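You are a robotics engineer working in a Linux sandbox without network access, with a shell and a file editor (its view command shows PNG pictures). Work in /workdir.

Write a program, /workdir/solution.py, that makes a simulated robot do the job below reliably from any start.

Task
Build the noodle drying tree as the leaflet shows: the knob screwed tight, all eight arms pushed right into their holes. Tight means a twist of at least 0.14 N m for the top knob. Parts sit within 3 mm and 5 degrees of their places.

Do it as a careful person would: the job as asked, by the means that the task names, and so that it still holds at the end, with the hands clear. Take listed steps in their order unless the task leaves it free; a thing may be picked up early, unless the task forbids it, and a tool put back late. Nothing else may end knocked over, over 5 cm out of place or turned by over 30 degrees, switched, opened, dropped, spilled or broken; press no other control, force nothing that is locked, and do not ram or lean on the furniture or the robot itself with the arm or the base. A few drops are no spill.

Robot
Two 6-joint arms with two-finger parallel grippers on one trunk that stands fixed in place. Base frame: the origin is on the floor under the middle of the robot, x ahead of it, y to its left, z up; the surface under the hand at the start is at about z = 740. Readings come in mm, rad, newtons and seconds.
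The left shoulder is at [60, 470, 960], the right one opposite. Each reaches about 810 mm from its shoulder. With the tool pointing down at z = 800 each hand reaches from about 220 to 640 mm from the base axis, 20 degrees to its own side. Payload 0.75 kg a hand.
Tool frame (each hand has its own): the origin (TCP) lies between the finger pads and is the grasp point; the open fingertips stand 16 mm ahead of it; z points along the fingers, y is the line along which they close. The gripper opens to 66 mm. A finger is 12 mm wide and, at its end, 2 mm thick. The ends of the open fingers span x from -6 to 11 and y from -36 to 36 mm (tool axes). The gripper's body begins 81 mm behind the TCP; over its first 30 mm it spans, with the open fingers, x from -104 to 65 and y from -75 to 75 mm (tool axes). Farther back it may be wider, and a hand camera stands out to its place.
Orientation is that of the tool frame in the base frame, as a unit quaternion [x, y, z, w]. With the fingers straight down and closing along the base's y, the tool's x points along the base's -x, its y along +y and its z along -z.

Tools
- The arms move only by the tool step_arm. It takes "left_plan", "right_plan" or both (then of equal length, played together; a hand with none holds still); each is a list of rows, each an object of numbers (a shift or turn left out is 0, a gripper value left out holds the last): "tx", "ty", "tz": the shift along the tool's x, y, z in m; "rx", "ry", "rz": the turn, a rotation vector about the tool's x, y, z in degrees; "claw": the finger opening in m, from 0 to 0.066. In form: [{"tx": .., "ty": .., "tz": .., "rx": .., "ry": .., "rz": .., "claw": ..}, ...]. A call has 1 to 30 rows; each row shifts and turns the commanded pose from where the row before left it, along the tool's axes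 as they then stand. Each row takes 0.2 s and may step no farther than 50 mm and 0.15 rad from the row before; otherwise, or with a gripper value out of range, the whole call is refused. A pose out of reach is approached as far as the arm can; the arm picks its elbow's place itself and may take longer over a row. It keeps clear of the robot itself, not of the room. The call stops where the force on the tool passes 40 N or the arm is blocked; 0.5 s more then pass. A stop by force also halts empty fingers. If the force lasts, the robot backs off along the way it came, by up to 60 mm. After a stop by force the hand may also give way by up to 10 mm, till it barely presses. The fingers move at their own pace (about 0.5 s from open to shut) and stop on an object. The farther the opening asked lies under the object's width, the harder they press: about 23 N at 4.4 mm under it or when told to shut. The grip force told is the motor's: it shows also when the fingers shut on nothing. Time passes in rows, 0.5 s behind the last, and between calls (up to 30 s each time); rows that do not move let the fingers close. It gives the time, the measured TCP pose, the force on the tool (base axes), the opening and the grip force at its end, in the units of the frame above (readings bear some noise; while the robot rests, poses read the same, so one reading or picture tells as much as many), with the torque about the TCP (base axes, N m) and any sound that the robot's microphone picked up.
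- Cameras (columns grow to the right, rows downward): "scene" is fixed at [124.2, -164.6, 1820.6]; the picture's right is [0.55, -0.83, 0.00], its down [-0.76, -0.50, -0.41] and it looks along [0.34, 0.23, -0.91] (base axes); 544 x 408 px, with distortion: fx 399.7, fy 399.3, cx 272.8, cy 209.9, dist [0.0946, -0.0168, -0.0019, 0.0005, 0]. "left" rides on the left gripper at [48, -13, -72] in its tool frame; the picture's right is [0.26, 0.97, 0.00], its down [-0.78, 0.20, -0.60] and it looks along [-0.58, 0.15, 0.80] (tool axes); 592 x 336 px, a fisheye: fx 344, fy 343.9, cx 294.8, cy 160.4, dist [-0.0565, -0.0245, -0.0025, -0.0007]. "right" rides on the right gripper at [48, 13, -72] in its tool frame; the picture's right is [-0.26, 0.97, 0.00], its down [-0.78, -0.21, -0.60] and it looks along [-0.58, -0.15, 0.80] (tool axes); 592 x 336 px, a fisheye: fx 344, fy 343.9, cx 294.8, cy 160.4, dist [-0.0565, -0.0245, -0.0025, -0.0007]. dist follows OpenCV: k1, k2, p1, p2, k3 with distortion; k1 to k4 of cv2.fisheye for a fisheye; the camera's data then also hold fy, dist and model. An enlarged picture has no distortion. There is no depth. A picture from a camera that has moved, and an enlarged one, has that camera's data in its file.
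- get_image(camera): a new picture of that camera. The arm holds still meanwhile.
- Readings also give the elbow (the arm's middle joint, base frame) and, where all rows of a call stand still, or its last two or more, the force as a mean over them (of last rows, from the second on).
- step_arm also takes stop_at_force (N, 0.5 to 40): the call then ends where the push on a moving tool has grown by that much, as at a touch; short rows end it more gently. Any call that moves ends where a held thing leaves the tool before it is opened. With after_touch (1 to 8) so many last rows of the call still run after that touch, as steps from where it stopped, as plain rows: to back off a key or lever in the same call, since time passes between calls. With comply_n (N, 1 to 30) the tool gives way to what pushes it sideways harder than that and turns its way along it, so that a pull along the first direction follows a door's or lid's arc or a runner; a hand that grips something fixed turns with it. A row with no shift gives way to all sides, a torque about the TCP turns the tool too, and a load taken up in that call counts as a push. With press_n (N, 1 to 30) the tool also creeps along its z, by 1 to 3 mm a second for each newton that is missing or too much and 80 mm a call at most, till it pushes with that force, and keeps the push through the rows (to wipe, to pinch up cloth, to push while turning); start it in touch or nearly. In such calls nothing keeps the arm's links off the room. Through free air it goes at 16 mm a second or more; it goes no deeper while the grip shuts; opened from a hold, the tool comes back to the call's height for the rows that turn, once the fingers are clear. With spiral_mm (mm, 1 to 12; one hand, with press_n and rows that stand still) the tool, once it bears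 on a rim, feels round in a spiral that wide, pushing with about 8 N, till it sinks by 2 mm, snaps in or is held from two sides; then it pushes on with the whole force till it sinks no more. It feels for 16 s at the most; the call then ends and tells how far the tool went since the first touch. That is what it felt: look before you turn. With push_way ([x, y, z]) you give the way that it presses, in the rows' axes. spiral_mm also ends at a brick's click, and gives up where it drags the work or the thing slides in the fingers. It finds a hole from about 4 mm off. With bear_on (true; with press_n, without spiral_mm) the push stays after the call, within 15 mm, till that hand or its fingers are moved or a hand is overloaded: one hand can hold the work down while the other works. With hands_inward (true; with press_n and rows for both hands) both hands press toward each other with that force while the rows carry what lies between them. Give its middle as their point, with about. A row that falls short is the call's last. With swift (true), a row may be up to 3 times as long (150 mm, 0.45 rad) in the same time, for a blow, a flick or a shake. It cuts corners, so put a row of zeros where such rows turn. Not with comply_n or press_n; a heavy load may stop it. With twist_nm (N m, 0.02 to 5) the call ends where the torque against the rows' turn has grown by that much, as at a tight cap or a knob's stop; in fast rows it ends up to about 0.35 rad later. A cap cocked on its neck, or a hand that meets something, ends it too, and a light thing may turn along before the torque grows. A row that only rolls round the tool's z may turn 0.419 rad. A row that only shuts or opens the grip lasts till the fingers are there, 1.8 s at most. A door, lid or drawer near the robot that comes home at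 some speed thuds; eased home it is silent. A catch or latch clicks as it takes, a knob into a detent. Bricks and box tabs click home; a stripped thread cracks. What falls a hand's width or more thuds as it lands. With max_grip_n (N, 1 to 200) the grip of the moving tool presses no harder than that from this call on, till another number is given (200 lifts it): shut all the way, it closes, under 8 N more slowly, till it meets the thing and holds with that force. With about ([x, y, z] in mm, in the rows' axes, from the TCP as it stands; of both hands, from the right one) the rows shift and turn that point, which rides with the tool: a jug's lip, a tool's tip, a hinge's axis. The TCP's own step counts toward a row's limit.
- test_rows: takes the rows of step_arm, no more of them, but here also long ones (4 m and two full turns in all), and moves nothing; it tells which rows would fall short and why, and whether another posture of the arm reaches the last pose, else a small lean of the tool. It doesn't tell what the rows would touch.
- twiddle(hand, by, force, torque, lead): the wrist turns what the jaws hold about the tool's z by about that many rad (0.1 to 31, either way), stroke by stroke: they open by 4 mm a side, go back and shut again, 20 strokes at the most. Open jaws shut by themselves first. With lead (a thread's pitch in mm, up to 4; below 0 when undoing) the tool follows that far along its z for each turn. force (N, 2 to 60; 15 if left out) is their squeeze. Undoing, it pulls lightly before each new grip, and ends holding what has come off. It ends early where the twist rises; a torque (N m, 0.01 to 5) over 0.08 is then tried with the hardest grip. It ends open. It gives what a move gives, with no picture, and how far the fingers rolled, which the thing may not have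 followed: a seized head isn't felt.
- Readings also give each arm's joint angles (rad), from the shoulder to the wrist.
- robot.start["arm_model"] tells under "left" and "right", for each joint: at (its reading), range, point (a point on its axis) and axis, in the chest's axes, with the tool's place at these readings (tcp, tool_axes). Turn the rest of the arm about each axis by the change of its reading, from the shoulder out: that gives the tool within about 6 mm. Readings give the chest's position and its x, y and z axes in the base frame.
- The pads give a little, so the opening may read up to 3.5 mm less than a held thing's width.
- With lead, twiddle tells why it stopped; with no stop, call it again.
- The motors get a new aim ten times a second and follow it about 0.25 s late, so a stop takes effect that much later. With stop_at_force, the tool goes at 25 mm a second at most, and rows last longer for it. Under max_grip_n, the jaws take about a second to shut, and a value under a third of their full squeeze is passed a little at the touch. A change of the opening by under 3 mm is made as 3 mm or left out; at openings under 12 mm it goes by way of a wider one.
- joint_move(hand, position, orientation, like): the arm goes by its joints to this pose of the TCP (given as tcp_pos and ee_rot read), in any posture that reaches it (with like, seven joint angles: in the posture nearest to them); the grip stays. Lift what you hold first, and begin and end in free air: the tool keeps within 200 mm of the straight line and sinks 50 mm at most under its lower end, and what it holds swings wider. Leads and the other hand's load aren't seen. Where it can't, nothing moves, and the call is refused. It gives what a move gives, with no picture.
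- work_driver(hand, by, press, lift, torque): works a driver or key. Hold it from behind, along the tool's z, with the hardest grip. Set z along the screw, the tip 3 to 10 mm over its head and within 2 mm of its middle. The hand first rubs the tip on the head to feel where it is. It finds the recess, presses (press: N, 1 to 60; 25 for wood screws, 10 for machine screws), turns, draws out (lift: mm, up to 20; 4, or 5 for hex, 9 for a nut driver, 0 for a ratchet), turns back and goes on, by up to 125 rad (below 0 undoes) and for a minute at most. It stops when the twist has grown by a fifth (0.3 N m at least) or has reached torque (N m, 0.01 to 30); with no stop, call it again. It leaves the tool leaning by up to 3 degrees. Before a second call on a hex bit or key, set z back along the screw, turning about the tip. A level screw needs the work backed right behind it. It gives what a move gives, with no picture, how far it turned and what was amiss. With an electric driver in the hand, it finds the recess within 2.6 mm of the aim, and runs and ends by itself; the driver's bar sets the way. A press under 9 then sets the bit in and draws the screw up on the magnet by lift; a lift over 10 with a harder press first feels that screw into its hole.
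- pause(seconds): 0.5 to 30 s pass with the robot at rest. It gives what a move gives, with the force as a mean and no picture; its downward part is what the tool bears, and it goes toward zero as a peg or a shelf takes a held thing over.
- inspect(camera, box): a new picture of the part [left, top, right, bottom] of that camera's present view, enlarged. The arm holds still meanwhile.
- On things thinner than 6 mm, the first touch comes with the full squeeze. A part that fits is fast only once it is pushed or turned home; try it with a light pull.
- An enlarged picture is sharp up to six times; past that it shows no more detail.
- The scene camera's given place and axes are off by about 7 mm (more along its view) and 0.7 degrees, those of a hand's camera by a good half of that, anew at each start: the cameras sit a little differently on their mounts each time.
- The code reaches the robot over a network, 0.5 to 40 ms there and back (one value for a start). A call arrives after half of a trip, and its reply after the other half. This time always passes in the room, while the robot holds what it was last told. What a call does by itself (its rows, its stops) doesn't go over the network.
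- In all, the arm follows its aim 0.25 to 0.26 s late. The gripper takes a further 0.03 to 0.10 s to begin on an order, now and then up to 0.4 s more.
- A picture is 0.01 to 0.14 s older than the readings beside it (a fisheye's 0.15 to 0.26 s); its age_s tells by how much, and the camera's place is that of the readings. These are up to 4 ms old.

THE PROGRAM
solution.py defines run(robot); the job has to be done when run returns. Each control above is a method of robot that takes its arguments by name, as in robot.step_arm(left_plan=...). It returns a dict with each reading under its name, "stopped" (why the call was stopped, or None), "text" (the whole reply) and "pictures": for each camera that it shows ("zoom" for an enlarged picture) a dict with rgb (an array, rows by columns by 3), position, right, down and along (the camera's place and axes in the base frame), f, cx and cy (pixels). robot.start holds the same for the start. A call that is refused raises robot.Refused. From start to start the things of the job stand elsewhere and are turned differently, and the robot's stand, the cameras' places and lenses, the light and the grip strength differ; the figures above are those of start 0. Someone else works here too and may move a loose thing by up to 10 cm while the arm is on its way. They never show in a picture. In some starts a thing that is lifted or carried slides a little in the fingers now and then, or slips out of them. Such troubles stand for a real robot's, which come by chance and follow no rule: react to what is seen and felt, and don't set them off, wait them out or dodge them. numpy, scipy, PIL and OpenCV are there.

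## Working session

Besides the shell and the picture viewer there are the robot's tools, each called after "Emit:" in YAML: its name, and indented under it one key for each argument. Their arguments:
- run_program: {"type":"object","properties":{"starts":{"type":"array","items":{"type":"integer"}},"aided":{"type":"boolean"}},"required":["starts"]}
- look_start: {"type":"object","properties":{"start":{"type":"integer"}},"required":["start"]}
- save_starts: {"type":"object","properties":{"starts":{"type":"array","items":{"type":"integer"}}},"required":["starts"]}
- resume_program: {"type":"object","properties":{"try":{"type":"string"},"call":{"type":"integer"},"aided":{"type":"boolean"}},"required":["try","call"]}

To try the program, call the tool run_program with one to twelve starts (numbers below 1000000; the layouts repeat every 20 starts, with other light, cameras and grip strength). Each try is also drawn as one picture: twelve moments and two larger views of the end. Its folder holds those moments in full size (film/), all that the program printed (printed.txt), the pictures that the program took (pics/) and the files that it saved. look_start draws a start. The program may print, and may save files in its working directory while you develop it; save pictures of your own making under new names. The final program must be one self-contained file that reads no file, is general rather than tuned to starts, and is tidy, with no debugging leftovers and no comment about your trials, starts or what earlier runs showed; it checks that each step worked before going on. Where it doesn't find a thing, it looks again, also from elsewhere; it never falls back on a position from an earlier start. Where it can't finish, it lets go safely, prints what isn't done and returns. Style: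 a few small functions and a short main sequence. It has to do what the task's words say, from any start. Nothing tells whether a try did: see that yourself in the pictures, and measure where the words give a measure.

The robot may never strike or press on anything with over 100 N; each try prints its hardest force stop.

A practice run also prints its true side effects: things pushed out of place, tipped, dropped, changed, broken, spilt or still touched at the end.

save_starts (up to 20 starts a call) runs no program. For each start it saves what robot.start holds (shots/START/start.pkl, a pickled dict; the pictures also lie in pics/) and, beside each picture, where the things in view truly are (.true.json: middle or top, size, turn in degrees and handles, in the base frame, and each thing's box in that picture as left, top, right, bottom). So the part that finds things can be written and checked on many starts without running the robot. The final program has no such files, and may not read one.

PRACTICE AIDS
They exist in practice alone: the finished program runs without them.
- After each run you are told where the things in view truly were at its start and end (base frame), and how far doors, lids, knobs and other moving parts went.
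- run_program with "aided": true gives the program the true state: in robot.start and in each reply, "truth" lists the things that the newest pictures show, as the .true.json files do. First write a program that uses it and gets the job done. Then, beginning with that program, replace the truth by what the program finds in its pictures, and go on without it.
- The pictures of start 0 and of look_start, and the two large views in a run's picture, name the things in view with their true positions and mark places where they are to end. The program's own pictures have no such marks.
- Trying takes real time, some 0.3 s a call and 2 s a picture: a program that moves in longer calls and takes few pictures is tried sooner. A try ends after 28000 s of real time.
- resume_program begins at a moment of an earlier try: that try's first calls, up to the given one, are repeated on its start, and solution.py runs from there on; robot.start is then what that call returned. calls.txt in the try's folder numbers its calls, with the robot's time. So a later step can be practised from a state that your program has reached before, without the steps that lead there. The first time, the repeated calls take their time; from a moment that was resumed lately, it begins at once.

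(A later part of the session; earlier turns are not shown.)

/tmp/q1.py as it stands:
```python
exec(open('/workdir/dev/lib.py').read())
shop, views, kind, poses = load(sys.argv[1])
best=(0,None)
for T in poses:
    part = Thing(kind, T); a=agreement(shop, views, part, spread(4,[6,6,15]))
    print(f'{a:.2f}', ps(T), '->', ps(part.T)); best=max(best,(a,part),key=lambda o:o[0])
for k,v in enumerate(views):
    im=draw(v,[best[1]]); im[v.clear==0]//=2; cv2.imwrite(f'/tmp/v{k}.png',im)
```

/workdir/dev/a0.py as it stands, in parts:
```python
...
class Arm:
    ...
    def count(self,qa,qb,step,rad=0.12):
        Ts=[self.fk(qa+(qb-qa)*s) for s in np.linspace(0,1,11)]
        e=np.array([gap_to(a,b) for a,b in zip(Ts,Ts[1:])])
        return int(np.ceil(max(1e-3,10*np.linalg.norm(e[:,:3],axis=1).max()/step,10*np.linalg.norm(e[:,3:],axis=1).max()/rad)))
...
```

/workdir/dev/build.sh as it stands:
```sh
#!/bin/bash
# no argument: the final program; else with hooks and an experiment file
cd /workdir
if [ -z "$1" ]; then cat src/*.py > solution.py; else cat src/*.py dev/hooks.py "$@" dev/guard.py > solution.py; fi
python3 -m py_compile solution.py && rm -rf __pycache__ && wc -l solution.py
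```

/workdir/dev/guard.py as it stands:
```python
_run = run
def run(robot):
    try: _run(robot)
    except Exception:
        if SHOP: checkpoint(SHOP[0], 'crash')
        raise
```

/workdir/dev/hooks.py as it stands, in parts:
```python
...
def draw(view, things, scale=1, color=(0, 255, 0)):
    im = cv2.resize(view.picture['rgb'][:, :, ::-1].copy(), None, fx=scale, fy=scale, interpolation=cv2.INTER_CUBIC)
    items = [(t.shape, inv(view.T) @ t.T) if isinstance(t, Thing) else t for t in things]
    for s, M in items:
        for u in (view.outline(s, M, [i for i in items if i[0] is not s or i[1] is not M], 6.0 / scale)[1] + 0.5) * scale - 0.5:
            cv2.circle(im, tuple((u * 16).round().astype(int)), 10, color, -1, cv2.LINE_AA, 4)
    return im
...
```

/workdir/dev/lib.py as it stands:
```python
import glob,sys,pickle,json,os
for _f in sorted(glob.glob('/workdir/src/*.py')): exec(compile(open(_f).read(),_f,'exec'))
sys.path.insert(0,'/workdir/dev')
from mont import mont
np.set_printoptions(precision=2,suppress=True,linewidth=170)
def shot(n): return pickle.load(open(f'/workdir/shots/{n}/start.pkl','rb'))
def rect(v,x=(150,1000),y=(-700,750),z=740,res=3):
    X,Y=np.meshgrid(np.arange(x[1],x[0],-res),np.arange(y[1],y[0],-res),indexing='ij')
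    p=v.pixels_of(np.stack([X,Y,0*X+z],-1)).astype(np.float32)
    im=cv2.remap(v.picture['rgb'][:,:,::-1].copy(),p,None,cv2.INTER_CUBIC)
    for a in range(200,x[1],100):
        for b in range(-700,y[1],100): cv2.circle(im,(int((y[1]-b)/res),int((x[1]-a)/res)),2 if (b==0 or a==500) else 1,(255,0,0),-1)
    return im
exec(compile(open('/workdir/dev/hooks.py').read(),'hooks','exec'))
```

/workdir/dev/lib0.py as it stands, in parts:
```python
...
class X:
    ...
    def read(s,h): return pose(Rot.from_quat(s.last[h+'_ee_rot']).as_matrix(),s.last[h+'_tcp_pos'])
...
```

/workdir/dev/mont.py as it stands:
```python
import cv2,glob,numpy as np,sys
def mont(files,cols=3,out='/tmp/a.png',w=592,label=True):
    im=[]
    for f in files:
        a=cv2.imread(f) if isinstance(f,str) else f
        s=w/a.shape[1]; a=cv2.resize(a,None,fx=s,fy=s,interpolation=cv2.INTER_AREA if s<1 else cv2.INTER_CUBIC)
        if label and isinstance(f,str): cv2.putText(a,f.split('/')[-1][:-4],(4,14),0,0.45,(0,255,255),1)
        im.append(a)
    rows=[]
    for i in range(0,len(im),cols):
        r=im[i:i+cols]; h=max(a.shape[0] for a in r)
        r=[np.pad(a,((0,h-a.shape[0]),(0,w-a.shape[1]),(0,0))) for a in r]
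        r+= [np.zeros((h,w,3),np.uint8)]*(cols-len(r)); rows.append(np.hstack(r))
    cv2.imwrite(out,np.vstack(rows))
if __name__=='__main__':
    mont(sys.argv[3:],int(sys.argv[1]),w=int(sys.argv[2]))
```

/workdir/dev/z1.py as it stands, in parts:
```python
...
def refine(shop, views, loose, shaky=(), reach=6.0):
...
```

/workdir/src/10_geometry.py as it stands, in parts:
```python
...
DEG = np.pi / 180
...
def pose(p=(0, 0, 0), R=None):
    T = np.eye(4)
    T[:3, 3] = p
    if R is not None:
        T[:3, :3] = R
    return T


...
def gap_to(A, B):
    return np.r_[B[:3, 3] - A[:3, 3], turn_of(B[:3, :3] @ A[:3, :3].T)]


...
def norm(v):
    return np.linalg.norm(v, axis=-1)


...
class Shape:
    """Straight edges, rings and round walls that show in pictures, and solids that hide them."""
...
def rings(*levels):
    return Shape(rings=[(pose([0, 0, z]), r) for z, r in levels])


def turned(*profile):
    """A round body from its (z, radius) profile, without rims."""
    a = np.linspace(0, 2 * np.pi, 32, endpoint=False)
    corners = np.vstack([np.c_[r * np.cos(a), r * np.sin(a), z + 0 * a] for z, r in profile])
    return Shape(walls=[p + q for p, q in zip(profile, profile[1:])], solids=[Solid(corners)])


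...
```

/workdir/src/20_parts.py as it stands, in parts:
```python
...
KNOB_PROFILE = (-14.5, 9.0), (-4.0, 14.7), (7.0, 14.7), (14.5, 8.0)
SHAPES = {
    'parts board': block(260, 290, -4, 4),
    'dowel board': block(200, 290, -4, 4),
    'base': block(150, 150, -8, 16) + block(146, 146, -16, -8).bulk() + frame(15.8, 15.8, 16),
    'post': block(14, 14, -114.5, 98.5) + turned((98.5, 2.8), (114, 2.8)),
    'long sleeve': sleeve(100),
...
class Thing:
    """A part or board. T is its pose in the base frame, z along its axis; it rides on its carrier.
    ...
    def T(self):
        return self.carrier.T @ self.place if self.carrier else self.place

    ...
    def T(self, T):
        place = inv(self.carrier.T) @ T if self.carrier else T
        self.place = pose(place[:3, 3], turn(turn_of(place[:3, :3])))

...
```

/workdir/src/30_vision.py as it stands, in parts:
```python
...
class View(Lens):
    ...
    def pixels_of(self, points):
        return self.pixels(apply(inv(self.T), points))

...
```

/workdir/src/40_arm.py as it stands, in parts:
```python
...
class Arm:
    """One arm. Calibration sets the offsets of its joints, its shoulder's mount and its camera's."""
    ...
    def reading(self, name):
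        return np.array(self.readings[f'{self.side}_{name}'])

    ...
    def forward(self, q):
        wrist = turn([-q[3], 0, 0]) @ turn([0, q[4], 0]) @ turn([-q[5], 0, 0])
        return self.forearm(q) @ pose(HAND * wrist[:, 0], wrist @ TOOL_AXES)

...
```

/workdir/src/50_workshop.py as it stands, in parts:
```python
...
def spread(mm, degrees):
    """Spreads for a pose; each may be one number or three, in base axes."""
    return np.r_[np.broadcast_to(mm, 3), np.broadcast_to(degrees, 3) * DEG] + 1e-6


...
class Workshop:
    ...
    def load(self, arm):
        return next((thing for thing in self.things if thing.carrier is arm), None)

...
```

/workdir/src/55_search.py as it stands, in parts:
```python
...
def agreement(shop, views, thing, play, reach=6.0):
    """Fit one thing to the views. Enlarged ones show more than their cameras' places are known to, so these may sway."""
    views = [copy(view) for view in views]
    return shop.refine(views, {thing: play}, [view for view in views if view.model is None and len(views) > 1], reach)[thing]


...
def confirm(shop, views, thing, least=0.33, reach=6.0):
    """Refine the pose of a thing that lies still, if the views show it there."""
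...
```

View /tmp/a.png

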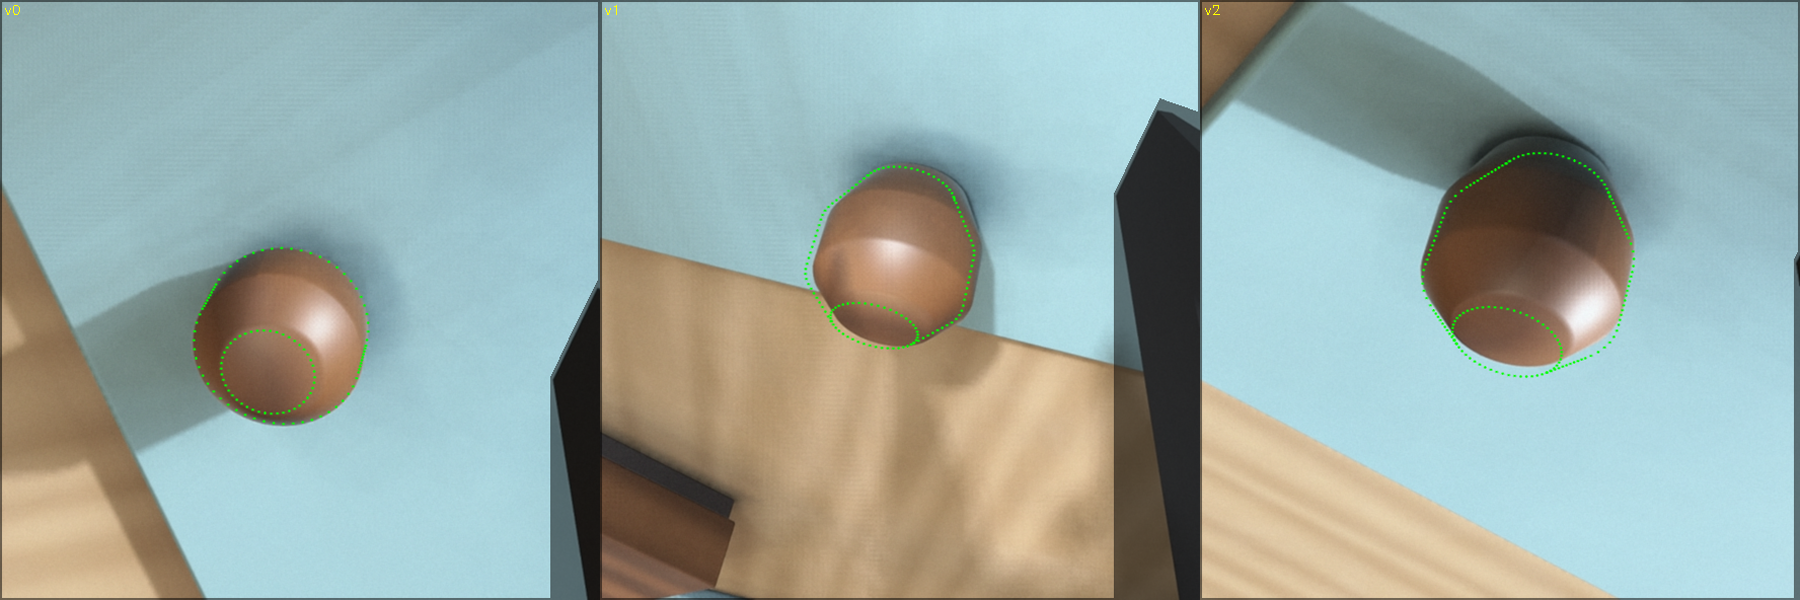

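```bash
cd /workdir && for n in 230 295 323 350 404 463 543 552 579; do echo == $n; python3 /tmp/q1.py runs/034_start7/loc_$n.pkl | cut -c1-60; done; sed -n 228,243p runs/034_start7/calls.txt | cut -c1-260
```

```text
== 230
0.54 [435.94 263.13 760.16] z[0. 0. 1.] yaw 73.0 -> [436.91 
0.58 [438.63 263.32 756.  ] z[0. 0. 1.] yaw 75.0 -> [437.15 
0.09 [433.63 288.32 756.  ] z[0. 0. 1.] yaw 30.0 -> [434.13 
0.07 [418.63 248.32 756.  ] z[0. 0. 1.] yaw 60.0 -> [416.57 
0.08 [416.13 230.82 774.  ] z[-0.1   0.99  0.  ] yaw 96.0 ->
0.09 [426.13 268.32 774.  ] z[-0.1   0.99  0.  ] yaw 96.0 ->
0.07 [441.13 293.32 774.  ] z[1. 0. 0.] yaw 0.0 -> [442.61 2
== 295
0.18 [658.79 265.31 761.99] z[-0.  0.  1.] yaw 0.0 -> [658.9
0.17 [658.18 267.2  764.  ] z[0. 0. 1.] yaw 0.0 -> [658.47 2
0.08 [648.18 239.7  764.  ] z[0. 0. 1.] yaw 0.0 -> [646.7  2
0.07 [633.18 269.7  764.  ] z[0. 0. 1.] yaw 0.0 -> [633.84 2
0.20 [635.68 267.2  760.  ] z[1. 0. 0.] yaw 0.0 -> [635.59 2
0.20 [635.68 297.2  760.  ] z[1. 0. 0.] yaw 0.0 -> [635.21 2
0.09 [668.18 267.2  760.  ] z[0.98 0.21 0.  ] yaw 12.0 -> [6
== 323
0.13 [301.81 187.77 760.06] z[ 0.98 -0.01  0.21] yaw -0.7 ->
0.05 [321.19 152.16 760.  ] z[1. 0. 0.] yaw 0.0 -> [323.7  1
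0.04 [321.19 227.16 760.  ] z[1. 0. 0.] yaw 0.0 -> [322.69 2
0.06 [323.69 187.16 760.  ] z[1. 0. 0.] yaw 0.0 -> [324.73 1
== 350
0.52 [693.12 306.22 760.48] z[-0.  0.  1.] yaw -0.0 -> [693.
0.52 [690.01 308.1  764.  ] z[0. 0. 1.] yaw 0.0 -> [692.72 3
0.11 [672.51 283.1  764.  ] z[0. 0. 1.] yaw 0.0 -> [673.18 2
0.08 [665.01 308.1  764.  ] z[0. 0. 1.] yaw 0.0 -> [662.61 3
0.14 [697.51 308.1  760.  ] z[0.67 0.74 0.  ] yaw 48.0 -> [6
0.14 [715.01 333.1  760.  ] z[0.67 0.74 0.  ] yaw 48.0 -> [7
0.15 [695.01 278.1  760.  ] z[0.98 0.21 0.  ] yaw 12.0 -> [6
== 404
0.47 [388.62 128.78 759.81] z[ 0.01 -0.28  0.96] yaw 70.4 ->
0.48 [388.81 128.97 756.  ] z[0. 0. 1.] yaw 75.0 -> [389.45 
0.08 [363.81 121.47 756.  ] z[0. 0. 1.] yaw 45.0 -> [365.88 
0.09 [393.81 153.97 756.  ] z[0. 0. 1.] yaw 45.0 -> [391.63 
0.10 [378.81 131.47 774.  ] z[-0.67  0.74  0.  ] yaw 132.0 -
0.09 [381.31 156.47 774.  ] z[-0.1   0.99  0.  ] yaw 96.0 ->
0.06 [356.31 106.47 774.  ] z[0.1  0.99 0.  ] yaw 84.0 -> [3
== 463
0.66 [517.42 328.5  753.73] z[-0.  0.  1.] yaw -0.1 -> [518.
0.67 [519.42 328.   748.5 ] z[0. 0. 1.] yaw 0.0 -> [518.37 3
0.19 [516.92 303.   748.5 ] z[0. 0. 1.] yaw 0.0 -> [515.39 3
== 543
0.40 [510.63 180.54 764.16] z[-0. -0.  1.] yaw -0.0 -> [510.
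0.14 [516.06 165.98 758.7 ] z[0.98 0.21 0.  ] yaw 12.0 -> [5
== 552
0.40 [510.63 180.54 764.16] z[-0. -0.  1.] yaw -0.0 -> [510.
0.15 [516.06 165.98 758.7 ] z[0.98 0.21 0.  ] yaw 12.0 -> [5
== 579
0.40 [511.13 179.85 763.17] z[-0.  0.  1.] yaw -0.0 -> [510.
0.12 [511.57 165.28 758.7 ] z[-0.98  0.21  0.  ] yaw 168.0 -
228 477.2 s step_arm
229 478.2 s pause
230 478.3 s inspect
231 481.4 s step_arm
232 485.1 s step_arm
233 486.2 s joint_move
234 487.9 s step_arm
235 489.0 s pause
236 489.0 s inspect
237 490.6 s step_arm
238 491.7 s step_arm
239 492.9 s step_arm
240 494.0 s step_arm
241 495.1 s step_arm
242 496.3 s step_arm
243 498.2 s step_arm
```

```bash
cd /workdir && cat > /tmp/q2.py <<'EOF'
exec(open('/workdir/dev/lib.py').read())
k=0
for n in (516,543,579):
    shop, views, kind, poses = load(f'/workdir/runs/034_start7/loc_{n}.pkl')
    for v in views[1:]:
        c=v.pixels_of(poses[0][:3,3]).astype(int); r=int(26*v.f[0]/norm(v.T[:3,3]-poses[0][:3,3]))
        im=v.picture['rgb'][c[1]-r:c[1]+r,c[0]-r:c[0]+r,::-1]
        im=(255*(im/255.)**0.6).astype(np.uint8)
        cv2.imwrite(f'/tmp/k{k}.png',cv2.resize(im[::-1,::-1],(500,500),interpolation=cv2.INTER_CUBIC)); k+=1
EOF
python3 /tmp/q2.py; python3 dev/mont.py 3 500 /tmp/k[0-5].png
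```

```text
(no output)
```

View /tmp/a.png

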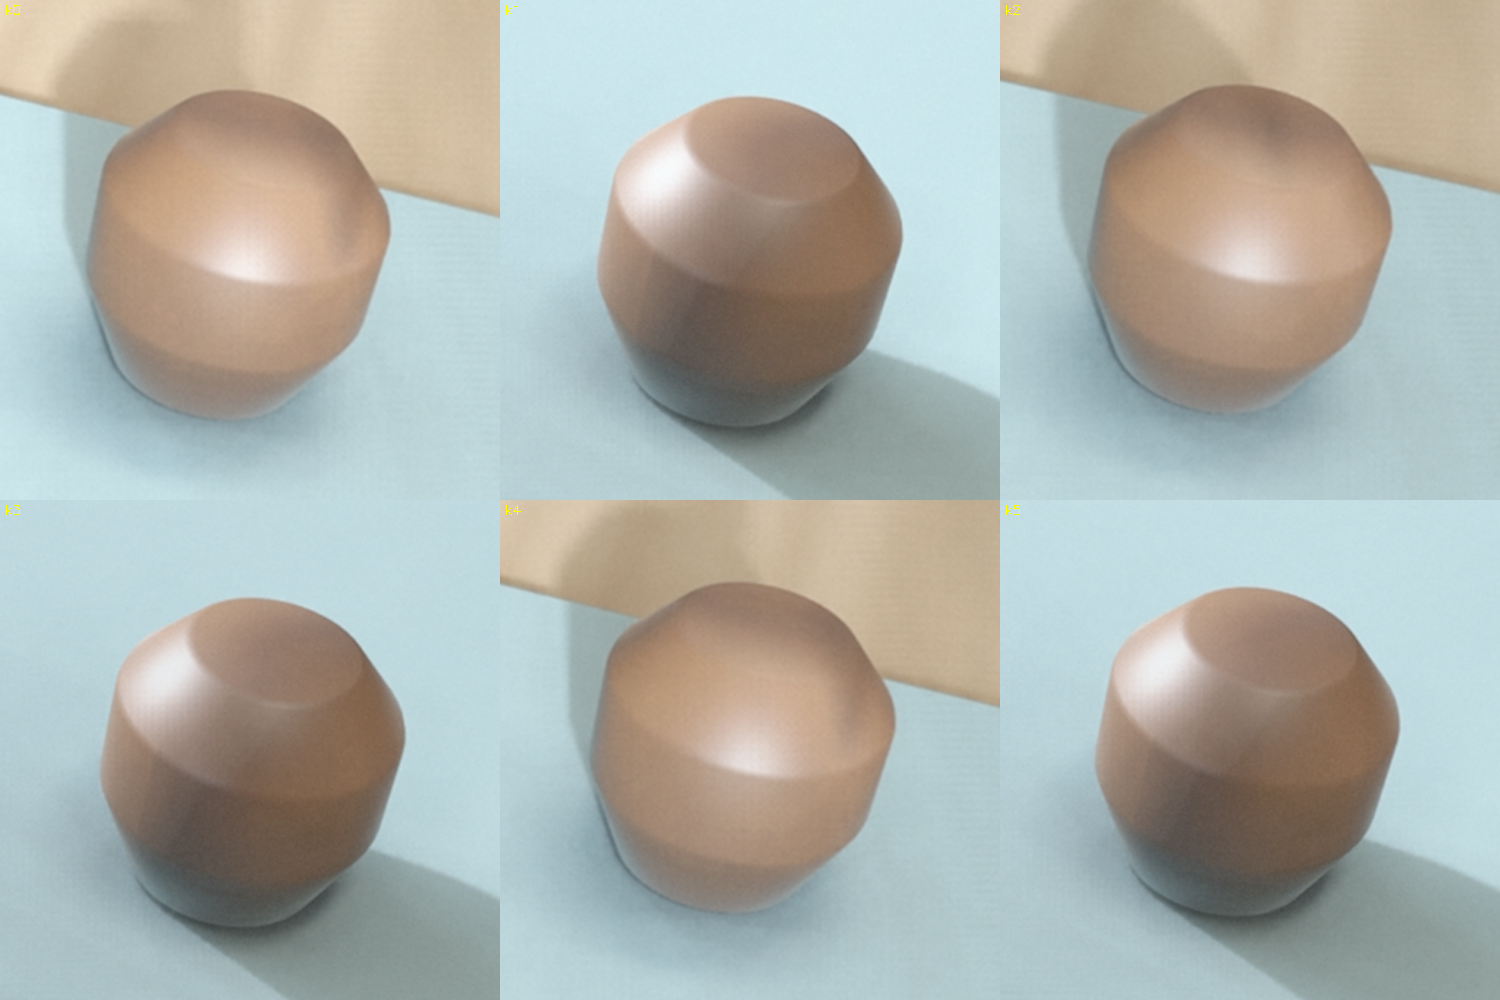

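```bash
cd /workdir && cat > /tmp/q3.py <<'EOF'
exec(open('/workdir/dev/lib.py').read())
D=[load(f'/workdir/runs/034_start7/loc_{n}.pkl') for n in (516,579)]
def score(p, creases=False):
    P=((-14.5,p[0]),(p[1],p[2]),(p[3],p[2]),(14.5,p[4]))
    SHAPES['knob']=turned(*P)+rings(P[0],P[-1],(-14.5,3.3))+(rings(P[1],P[2]) if creases else Shape())
    s=[]
    for shop,views,kind,poses in D:
        part=Thing('knob',pose([510.8,180.8,763])); s.append(agreement(shop,views,part,spread([4,4,1],0.5)))
    return np.mean(s),part,views
for creases in (False,True):
    p=np.array([9,-4,14.7,7,8.]); best=score(p,creases)[0]; print(best)
    for step in (1,0.5,0.25):
        for rep in range(2):
            for k in range(5):
                for d in (1,-1):
                    q=p.copy(); q[k]+=d*step*(0.4 if k==2 else 1); s=score(q,creases)[0]
                    if s>best: best,p=s,q
        print(creases,step,p,best)
EOF
python3 /tmp/q3.py
```

```text
0.32567233107168947
False 1 [11.  -5.  15.1  6.   8. ] 0.5361479783924645
False 0.5 [11.  -5.  15.1  6.   8. ] 0.5361479783924645
False 0.25 [10.75 -4.5  15.1   6.5   8.25] 0.5670085617535519
0.3895149749889949
True 1 [10.  -4.  15.1  7.   9. ] 0.5816265541357168
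True 0.5 [10.5 -4.  15.1  7.   9. ] 0.5845267186478666
True 0.25 [10.   -3.75 15.    7.25  9.  ] 0.6179889951308859
```

```bash
cd /workdir && cat > /tmp/q3.py <<'EOF'
exec(open('/workdir/dev/lib.py').read())
D=[load(f'/workdir/runs/034_start7/loc_{n}.pkl') for n in (516,543,579)]
def score(p, creases=True):
    P=((-14.5,p[0]),(p[1],p[2]),(p[3],p[2]),(14.5,p[4]))
    SHAPES['knob']=turned(*P)+rings(P[0],P[-1],(-14.5,3.3))+(rings(P[1],P[2]) if creases else Shape())
    s=[]
    for shop,views,kind,poses in D:
        views=[copy(v) for v in views]
        part=Thing('knob',pose([510.8,180.8,763])); s.append(shop.refine(views,{part:spread([4,4,2],0.5)},views)[part])
    return np.mean(s),part,views
for p in [(10,-4,15,7,9),(10.5,-4,15,7,9),(11,-4,15,7,9),(10.5,-4.5,15,6.5,9),(10.5,-4.5,15,6.5,8.5),(10,-4.5,15,7.5,9),(10,-3.5,15,7.5,9),(10.5,-3.5,15,7.5,9),(10.5,-4,15,7,8.5),(10.5,-4,15,7,9)]:
    s,part,views=score(p); print(p,round(s,3),round(score(p,False)[0],3),part.at)
s,part,views=score(p)
for k,v in enumerate(views):
    c=v.pixels_of(part.at).astype(int)*2; r=2*int(24*v.f[0]/norm(v.T[:3,3]-part.at))
    cv2.imwrite(f'/tmp/k{k}.png',draw(v,[part],2)[c[1]-r:c[1]+r,c[0]-r:c[0]+r])
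EOF
python3 /tmp/q3.py;  python3 dev/mont.py 3 550 /tmp/k[0-2].png
```

```text
(10, -4, 15, 7, 9) 0.596 0.563 [511.65 180.17 763.04]
(10.5, -4, 15, 7, 9) 0.579 0.534 [511.72 180.14 762.96]
(11, -4, 15, 7, 9) 0.556 0.497 [511.69 180.15 762.99]
(10.5, -4.5, 15, 6.5, 9) 0.575 0.495 [511.67 180.14 763.4 ]
(10.5, -4.5, 15, 6.5, 8.5) 0.596 0.564 [511.66 180.16 763.44]
(10, -4.5, 15, 7.5, 9) 0.515 0.548 [512.   180.05 762.34]
(10, -3.5, 15, 7.5, 9) 0.629 0.647 [511.64 180.23 762.74]
(10.5, -3.5, 15, 7.5, 9) 0.607 0.611 [511.65 180.24 762.74]
(10.5, -4, 15, 7, 8.5) 0.571 0.558 [511.7  180.18 763.05]
(10.5, -4, 15, 7, 9) 0.579 0.534 [511.72 180.14 762.96]
```

View /tmp/a.png

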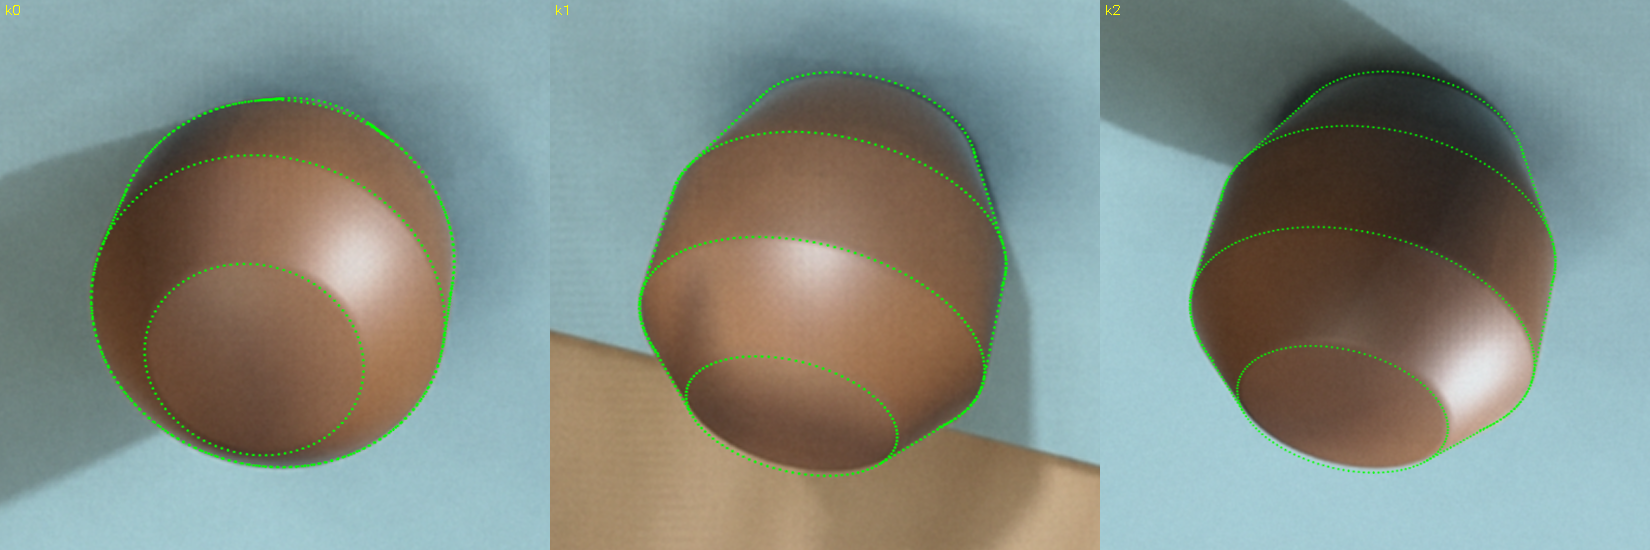

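```bash
cd /workdir && cat > /tmp/q3.py <<'EOF'
exec(open('/workdir/dev/lib.py').read())
D=[load(f'/workdir/runs/034_start7/loc_{n}.pkl') for n in (516,543,579)]
def score(P, creases=True):
    SHAPES['knob']=turned(*P)+rings(*P,(-14.5,3.3))
    s=[]
    for shop,views,kind,poses in D:
        views=[copy(v) for v in views]
        part=Thing('knob',pose([510.8,180.8,763])); s.append(shop.refine(views,{part:spread([4,4,2],0.5)},views)[part])
    return np.mean(s),part,views
for p in [(10,-3.5,15,7.5,9,14.5),(10,-3.5,15,7.5,8.5,14.5),(10,-3.5,15,7.5,9,14),(10,-3,15,8,9,14.5),(9.5,-3,15,8,9,14.5),(9.5,-3.5,15,7.5,9,14.5),(10,-3.5,14.8,7.5,9,14.5),(10,-2.5,15,8.5,9,14.5),(10,-3,15,7.5,9,14.5),(10,-3.5,15,8,9,14.5)]:
    s,part,views=score(((-14.5,p[0]),(p[1],p[2]),(p[3],p[2]),(p[5],p[4]))); print(p,round(s,3),part.at)
EOF
python3 /tmp/q3.py; cat > dev/sub.py <<'EOF'
def sub(f, a, b):
    import glob
    f=glob.glob(f'/workdir/src/{f}*')[0] if '/' not in f else f
    s=open(f).read(); assert s.count(a)==1,(f,a,s.count(a)); open(f,'w').write(s.replace(a,b))
EOF
```

```text
(10, -3.5, 15, 7.5, 9, 14.5) 0.629 [511.64 180.23 762.74]
(10, -3.5, 15, 7.5, 8.5, 14.5) 0.546 [511.58 180.26 762.89]
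(10, -3.5, 15, 7.5, 9, 14) 0.548 [511.61 180.27 762.88]
(10, -3, 15, 8, 9, 14.5) 0.554 [511.58 180.28 762.51]
(9.5, -3, 15, 8, 9, 14.5) 0.549 [511.56 180.28 762.53]
(9.5, -3.5, 15, 7.5, 9, 14.5) 0.63 [511.6  180.24 762.78]
(10, -3.5, 14.8, 7.5, 9, 14.5) 0.552 [511.07 180.61 763.57]
(10, -2.5, 15, 8.5, 9, 14.5) 0.529 [511.62 180.25 762.05]
(10, -3, 15, 7.5, 9, 14.5) 0.557 [511.51 180.42 762.95]
(10, -3.5, 15, 8, 9, 14.5) 0.561 [511.77 180.11 762.33]
```

```bash
cd /workdir && python3 dev/mont.py 4 450 runs/034_start7/dbg/0236_0_take.jpg runs/034_start7/dbg/0261_*.jpg runs/034_start7/dbg/0354_0_take.jpg runs/034_start7/dbg/0432_*.jpg
```

```text
(no output)
```

View /tmp/a.png

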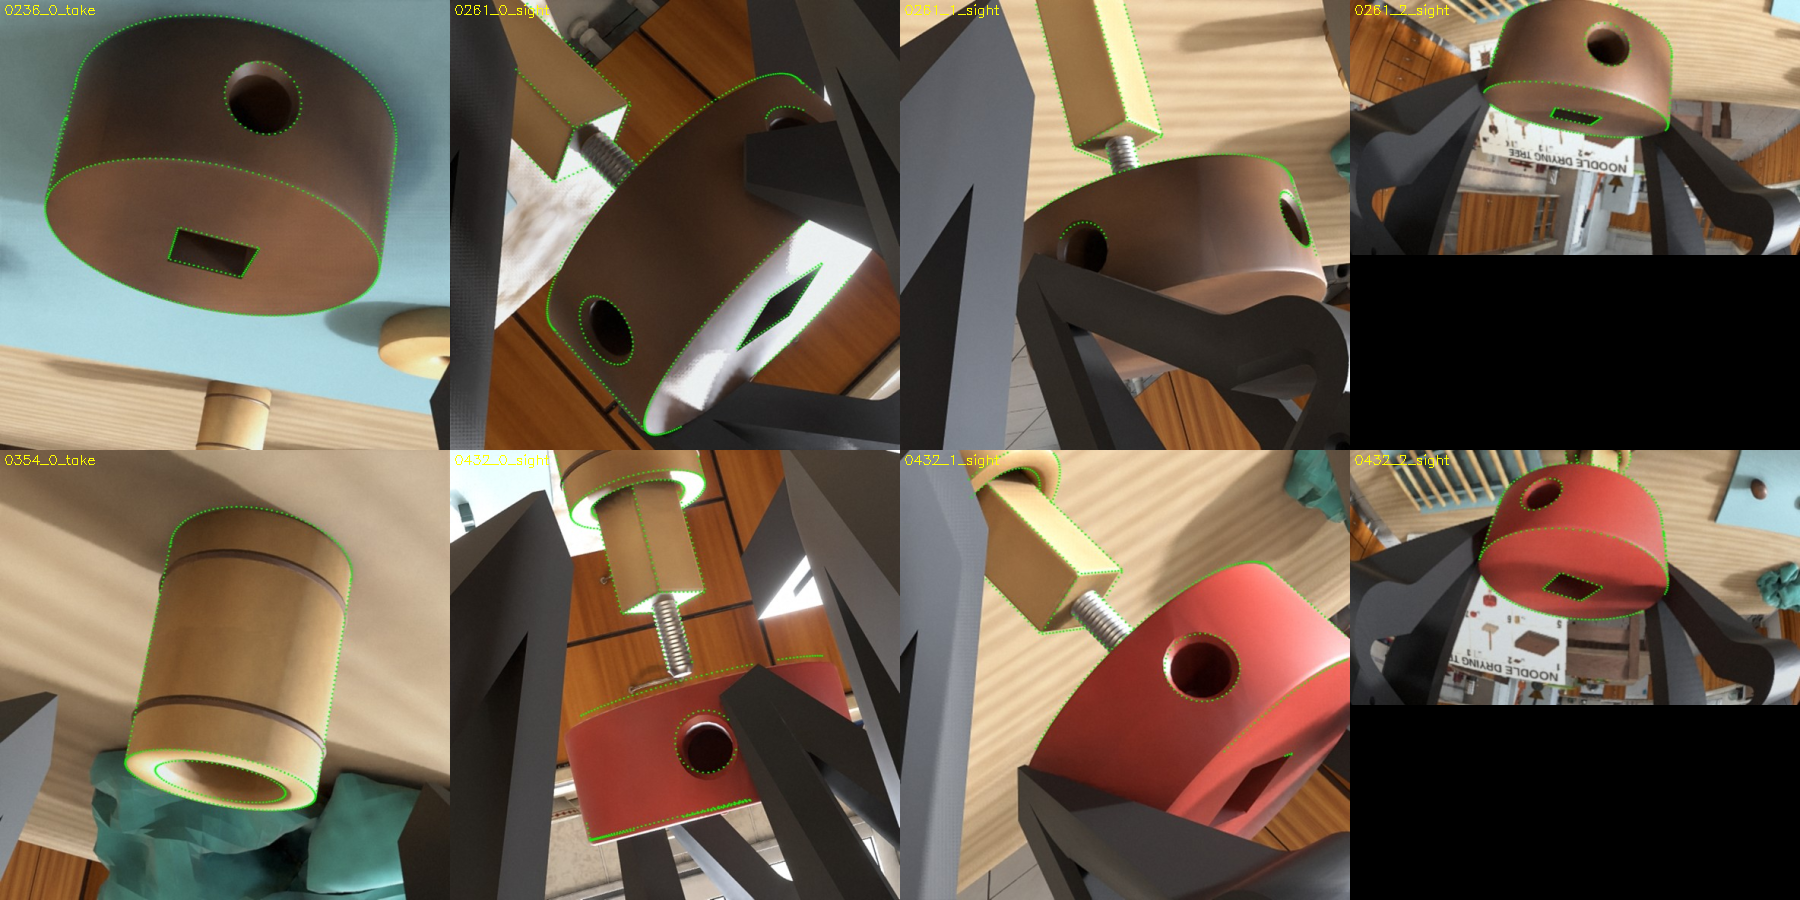

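```bash
cd /workdir && python3 - <<'EOF'
import sys; sys.path.insert(0,'dev')
from sub import sub
sub('20','(-14.5, 9.0), (-4.0, 14.7), (7.0, 14.7), (14.5, 8.0)','(-14.5, 9.8), (-3.5, 15.0), (7.5, 15.0), (14.5, 9.0)')
sub('20',"rings(KNOB_PROFILE[0], KNOB_PROFILE[-1], (-14.5, 3.3))","rings(*KNOB_PROFILE, (-14.5, 3.3))")
sub('60',"'knob': 29.4","'knob': 30")
sub('55',"part.at, 30)], 0.42)","part.at, 30)], 0.3)")
sub('55',"confirm(shop, views, part, 0.5)","confirm(shop, views, part, 0.4)")
EOF
cat >> dev/z1.py <<'EOF'
_follow = Arm.follow
def follow(arm, path, learn=1.0):
    q0 = arm.q
    try: _follow(arm, path, learn)
    finally:
        names = [f.name for f in traceback.extract_stack() if f.name not in ('g', 'follow')]
        g = gap_to(arm.forward(path[-1]), arm.T)
        with open('moves.txt', 'a') as f:
            print(arm.robot.n, arm.side[0], '>'.join(names[-3:]), f'len {norm(gap_to(arm.forward(q0), arm.forward(path[-1]))[:3]):.1f} miss {g[:3].round(1)} {norm(g[3:]) / DEG:.1f} dq {((arm.q - path[-1]) / DEG).round(2)} F {arm.reading("ft_force")} gap {arm.gap}', file=f)
Arm.follow = follow
_set_gap = Arm.set_gap
def set_gap(arm, gap):
    T = arm.T; _set_gap(arm, gap)
    with open('moves.txt', 'a') as f: print(arm.robot.n, arm.side[0], f'set_gap {gap:.0f} -> {arm.gap} moved {gap_to(T, arm.T)[:3].round(1)} F {arm.reading("ft_force")}', file=f)
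Arm.set_gap = set_gap
_roll = Arm.roll
def roll(arm, to, step=0.4, **o):
    T = arm.T; r = _roll(arm, to, step, **o)
    with open('moves.txt', 'a') as f: print(arm.robot.n, arm.side[0], f'roll {to:.2f} -> {arm.q[5]:.2f} {r} moved {gap_to(T, arm.T)[:3].round(1)} F {arm.reading("ft_force")} M {arm.reading("moment")}', file=f)
    return r
Arm.roll = roll
EOF
sed -i "s/^RESUME = .*/RESUME = ('034_start7', 8)/; s/^STOP_AFTER = .*/STOP_AFTER = 12/" dev/z1.py; dev/build.sh dev/z1.py
```

```text
1940 solution.py
```

Emit:
resume_program:
  try: "034_start7"
  call: 506
  aided: true

```text
start 7: the program ran to its end; ended at 1529 s after 273 calls; force stops 0; side effects: none; picture: runs/035_start7/film.png
truly, at the start (base frame, mm): weighted tree base middle [572.0, -11.0, 756.0], turned 144.0 degrees; square post middle [487.0, 390.0, 765.0], turned -90.0 degrees; long sleeve middle [367.0, 349.0, 798.0], turned 87.0 degrees; dark hub middle [431.0, 260.0, 760.0], turned 168.0 degrees; short sleeve middle [654.0, 261.0, 760.0], turned 123.0 degrees; red hub middle [383.0, 126.0, 759.0], turned 163.0 degrees; thick washer middle [513.0, 324.0, 752.0], turned -22.0 degrees; dowel arm middle [488.0, -175.0, 762.0], turned 1.0 degrees; dowel arm middle [489.0, -210.0, 762.0], turned 1.0 degrees; dowel arm middle [490.0, -245.0, 762.0], turned 1.0 degrees; dowel arm middle [490.0, -280.0, 762.0], turned 1.0 degrees; dowel arm middle [491.0, -315.0, 762.0], turned 1.0 degrees; dowel arm middle [491.0, -350.0, 762.0], turned 1.0 degrees; dowel arm middle [492.0, -385.0, 762.0], turned 1.0 degrees; dowel arm middle [492.0, -420.0, 762.0], turned 1.0 degrees; top knob middle [505.0, 176.0, 762.0], turned 38.0 degrees
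truly, at the end (base frame, mm): weighted tree base middle [363.0, -57.0, 756.0], turned 146.0 degrees; long sleeve middle [364.0, -57.0, 822.0], turned 98.0 degrees; dark hub middle [364.0, -57.0, 884.0], turned 147.0 degrees; short sleeve middle [364.0, -58.0, 916.0], turned 70.0 degrees; red hub middle [364.0, -57.0, 948.0], turned -123.0 degrees; thick washer middle [364.0, -57.0, 965.0], turned -6.0 degrees; dowel arm middle [486.0, -177.0, 762.0], turned 2.0 degrees; dowel arm middle [487.0, -212.0, 762.0], turned 2.0 degrees; dowel arm middle [488.0, -247.0, 762.0], turned 2.0 degrees; dowel arm middle [489.0, -282.0, 762.0], turned 2.0 degrees; dowel arm middle [490.0, -317.0, 762.0], turned 2.0 degrees; dowel arm middle [491.0, -352.0, 762.0], turned 2.0 degrees; dowel arm middle [492.0, -387.0, 762.0], turned 2.0 degrees; dowel arm middle [493.0, -422.0, 762.0], turned 2.0 degrees; top knob middle [364.0, -57.0, 984.0], turned -40.0 degrees
[516 t1064 c5] locate knob [511.59 179.89 762.59] z[0. 0. 1.] yaw -0.0  | TRUE knob [505.0, 176.0, 762.0] y38.0 t0 [748.0, 777.0]
[516 t1064 c5] take knob left lean 35 h 9 open 46 at [511.59 179.89 762.59]
       fit take knob 0.49 d [-1.14 -0.17  0.07] [-0.01 -0.01  0.  ]
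     gap 28.3 miss [ 0.12  0.   -1.31] [ 0.08  0.05 -0.21]
       fit sight base 0.00 d [-0.5   0.2  -1.12] [-0. -0.  0.] | knob 0.40 d [0.59 0.05 0.62] [-0. -0.  0.]
       fit is_seated base 0.00 d [-0.12  0.48  0.  ] [-0.  0. -0.] | knob 0.47 d [-0.05  0.43  0.35] [ 0.    0.   -0.01]
[558 t1149 c8] seated knob False [0.   0.   7.83]  | TRUE post [364.0, -57.0, 863.0] y-124.0 t0 [748.0, 977.0] | TRUE knob [364.0, -57.0, 990.0] y-63.0 t0 [976.0, 1005.0]
[558 t1149 c8] take knob right lean 0 h 10 open 46 at [369.9  -54.6  991.83]
       fit take knob 0.37 d [-0.1  -0.83 -0.4 ] [-0.   -0.01  0.  ]
     gap 28.6 miss [ 0.36 -0.    0.93] [-0.1   0.11  0.19]
       fit sight base 0.64 d [-0.26 -0.67 -0.92] [ 0.   -0.   -0.69] | knob 0.35 d [-0.17  0.25 -0.67] [ 0. -0. -0.]
Trying again: the knob is not tight.
     at mount>seat_part>screw_down
       fit locate_base base 0.77 d [1.46 1.62 0.19] [-0.05 -0.17  0.3 ]
[647 t1307 c11] base [371.1  -53.66 755.27] z[-0.  0.  1.] yaw 56.4  | TRUE base [363.0, -57.0, 756.0] y146.0 t0 [740.0, 772.0]
[647 t1307 c11] sweep [361.18 -43.74 740.  ]
[665 t1331 c14] sweep [432.   0. 740.]
[685 t1369 c18] sweep [432. 320. 740.]
[712 t1414 c21] locate knob None  | TRUE knob [364.0, -57.0, 984.0] y-40.0 t0 [970.0, 999.0]
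[721 t1433 c24] locate knob None  | TRUE knob [364.0, -57.0, 984.0] y-40.0 t0 [970.0, 999.0]
[721 t1433 c24] sweep [ 432. -320.  740.]
[740 t1462 c28] sweep [652. 320. 740.]
[759 t1494 c31] sweep [612.   0. 740.]
Stopped: found no knob on the table. Not done: knob, arm, arm, arm, arm, arm, arm, arm, arm, last check of the arms.
```

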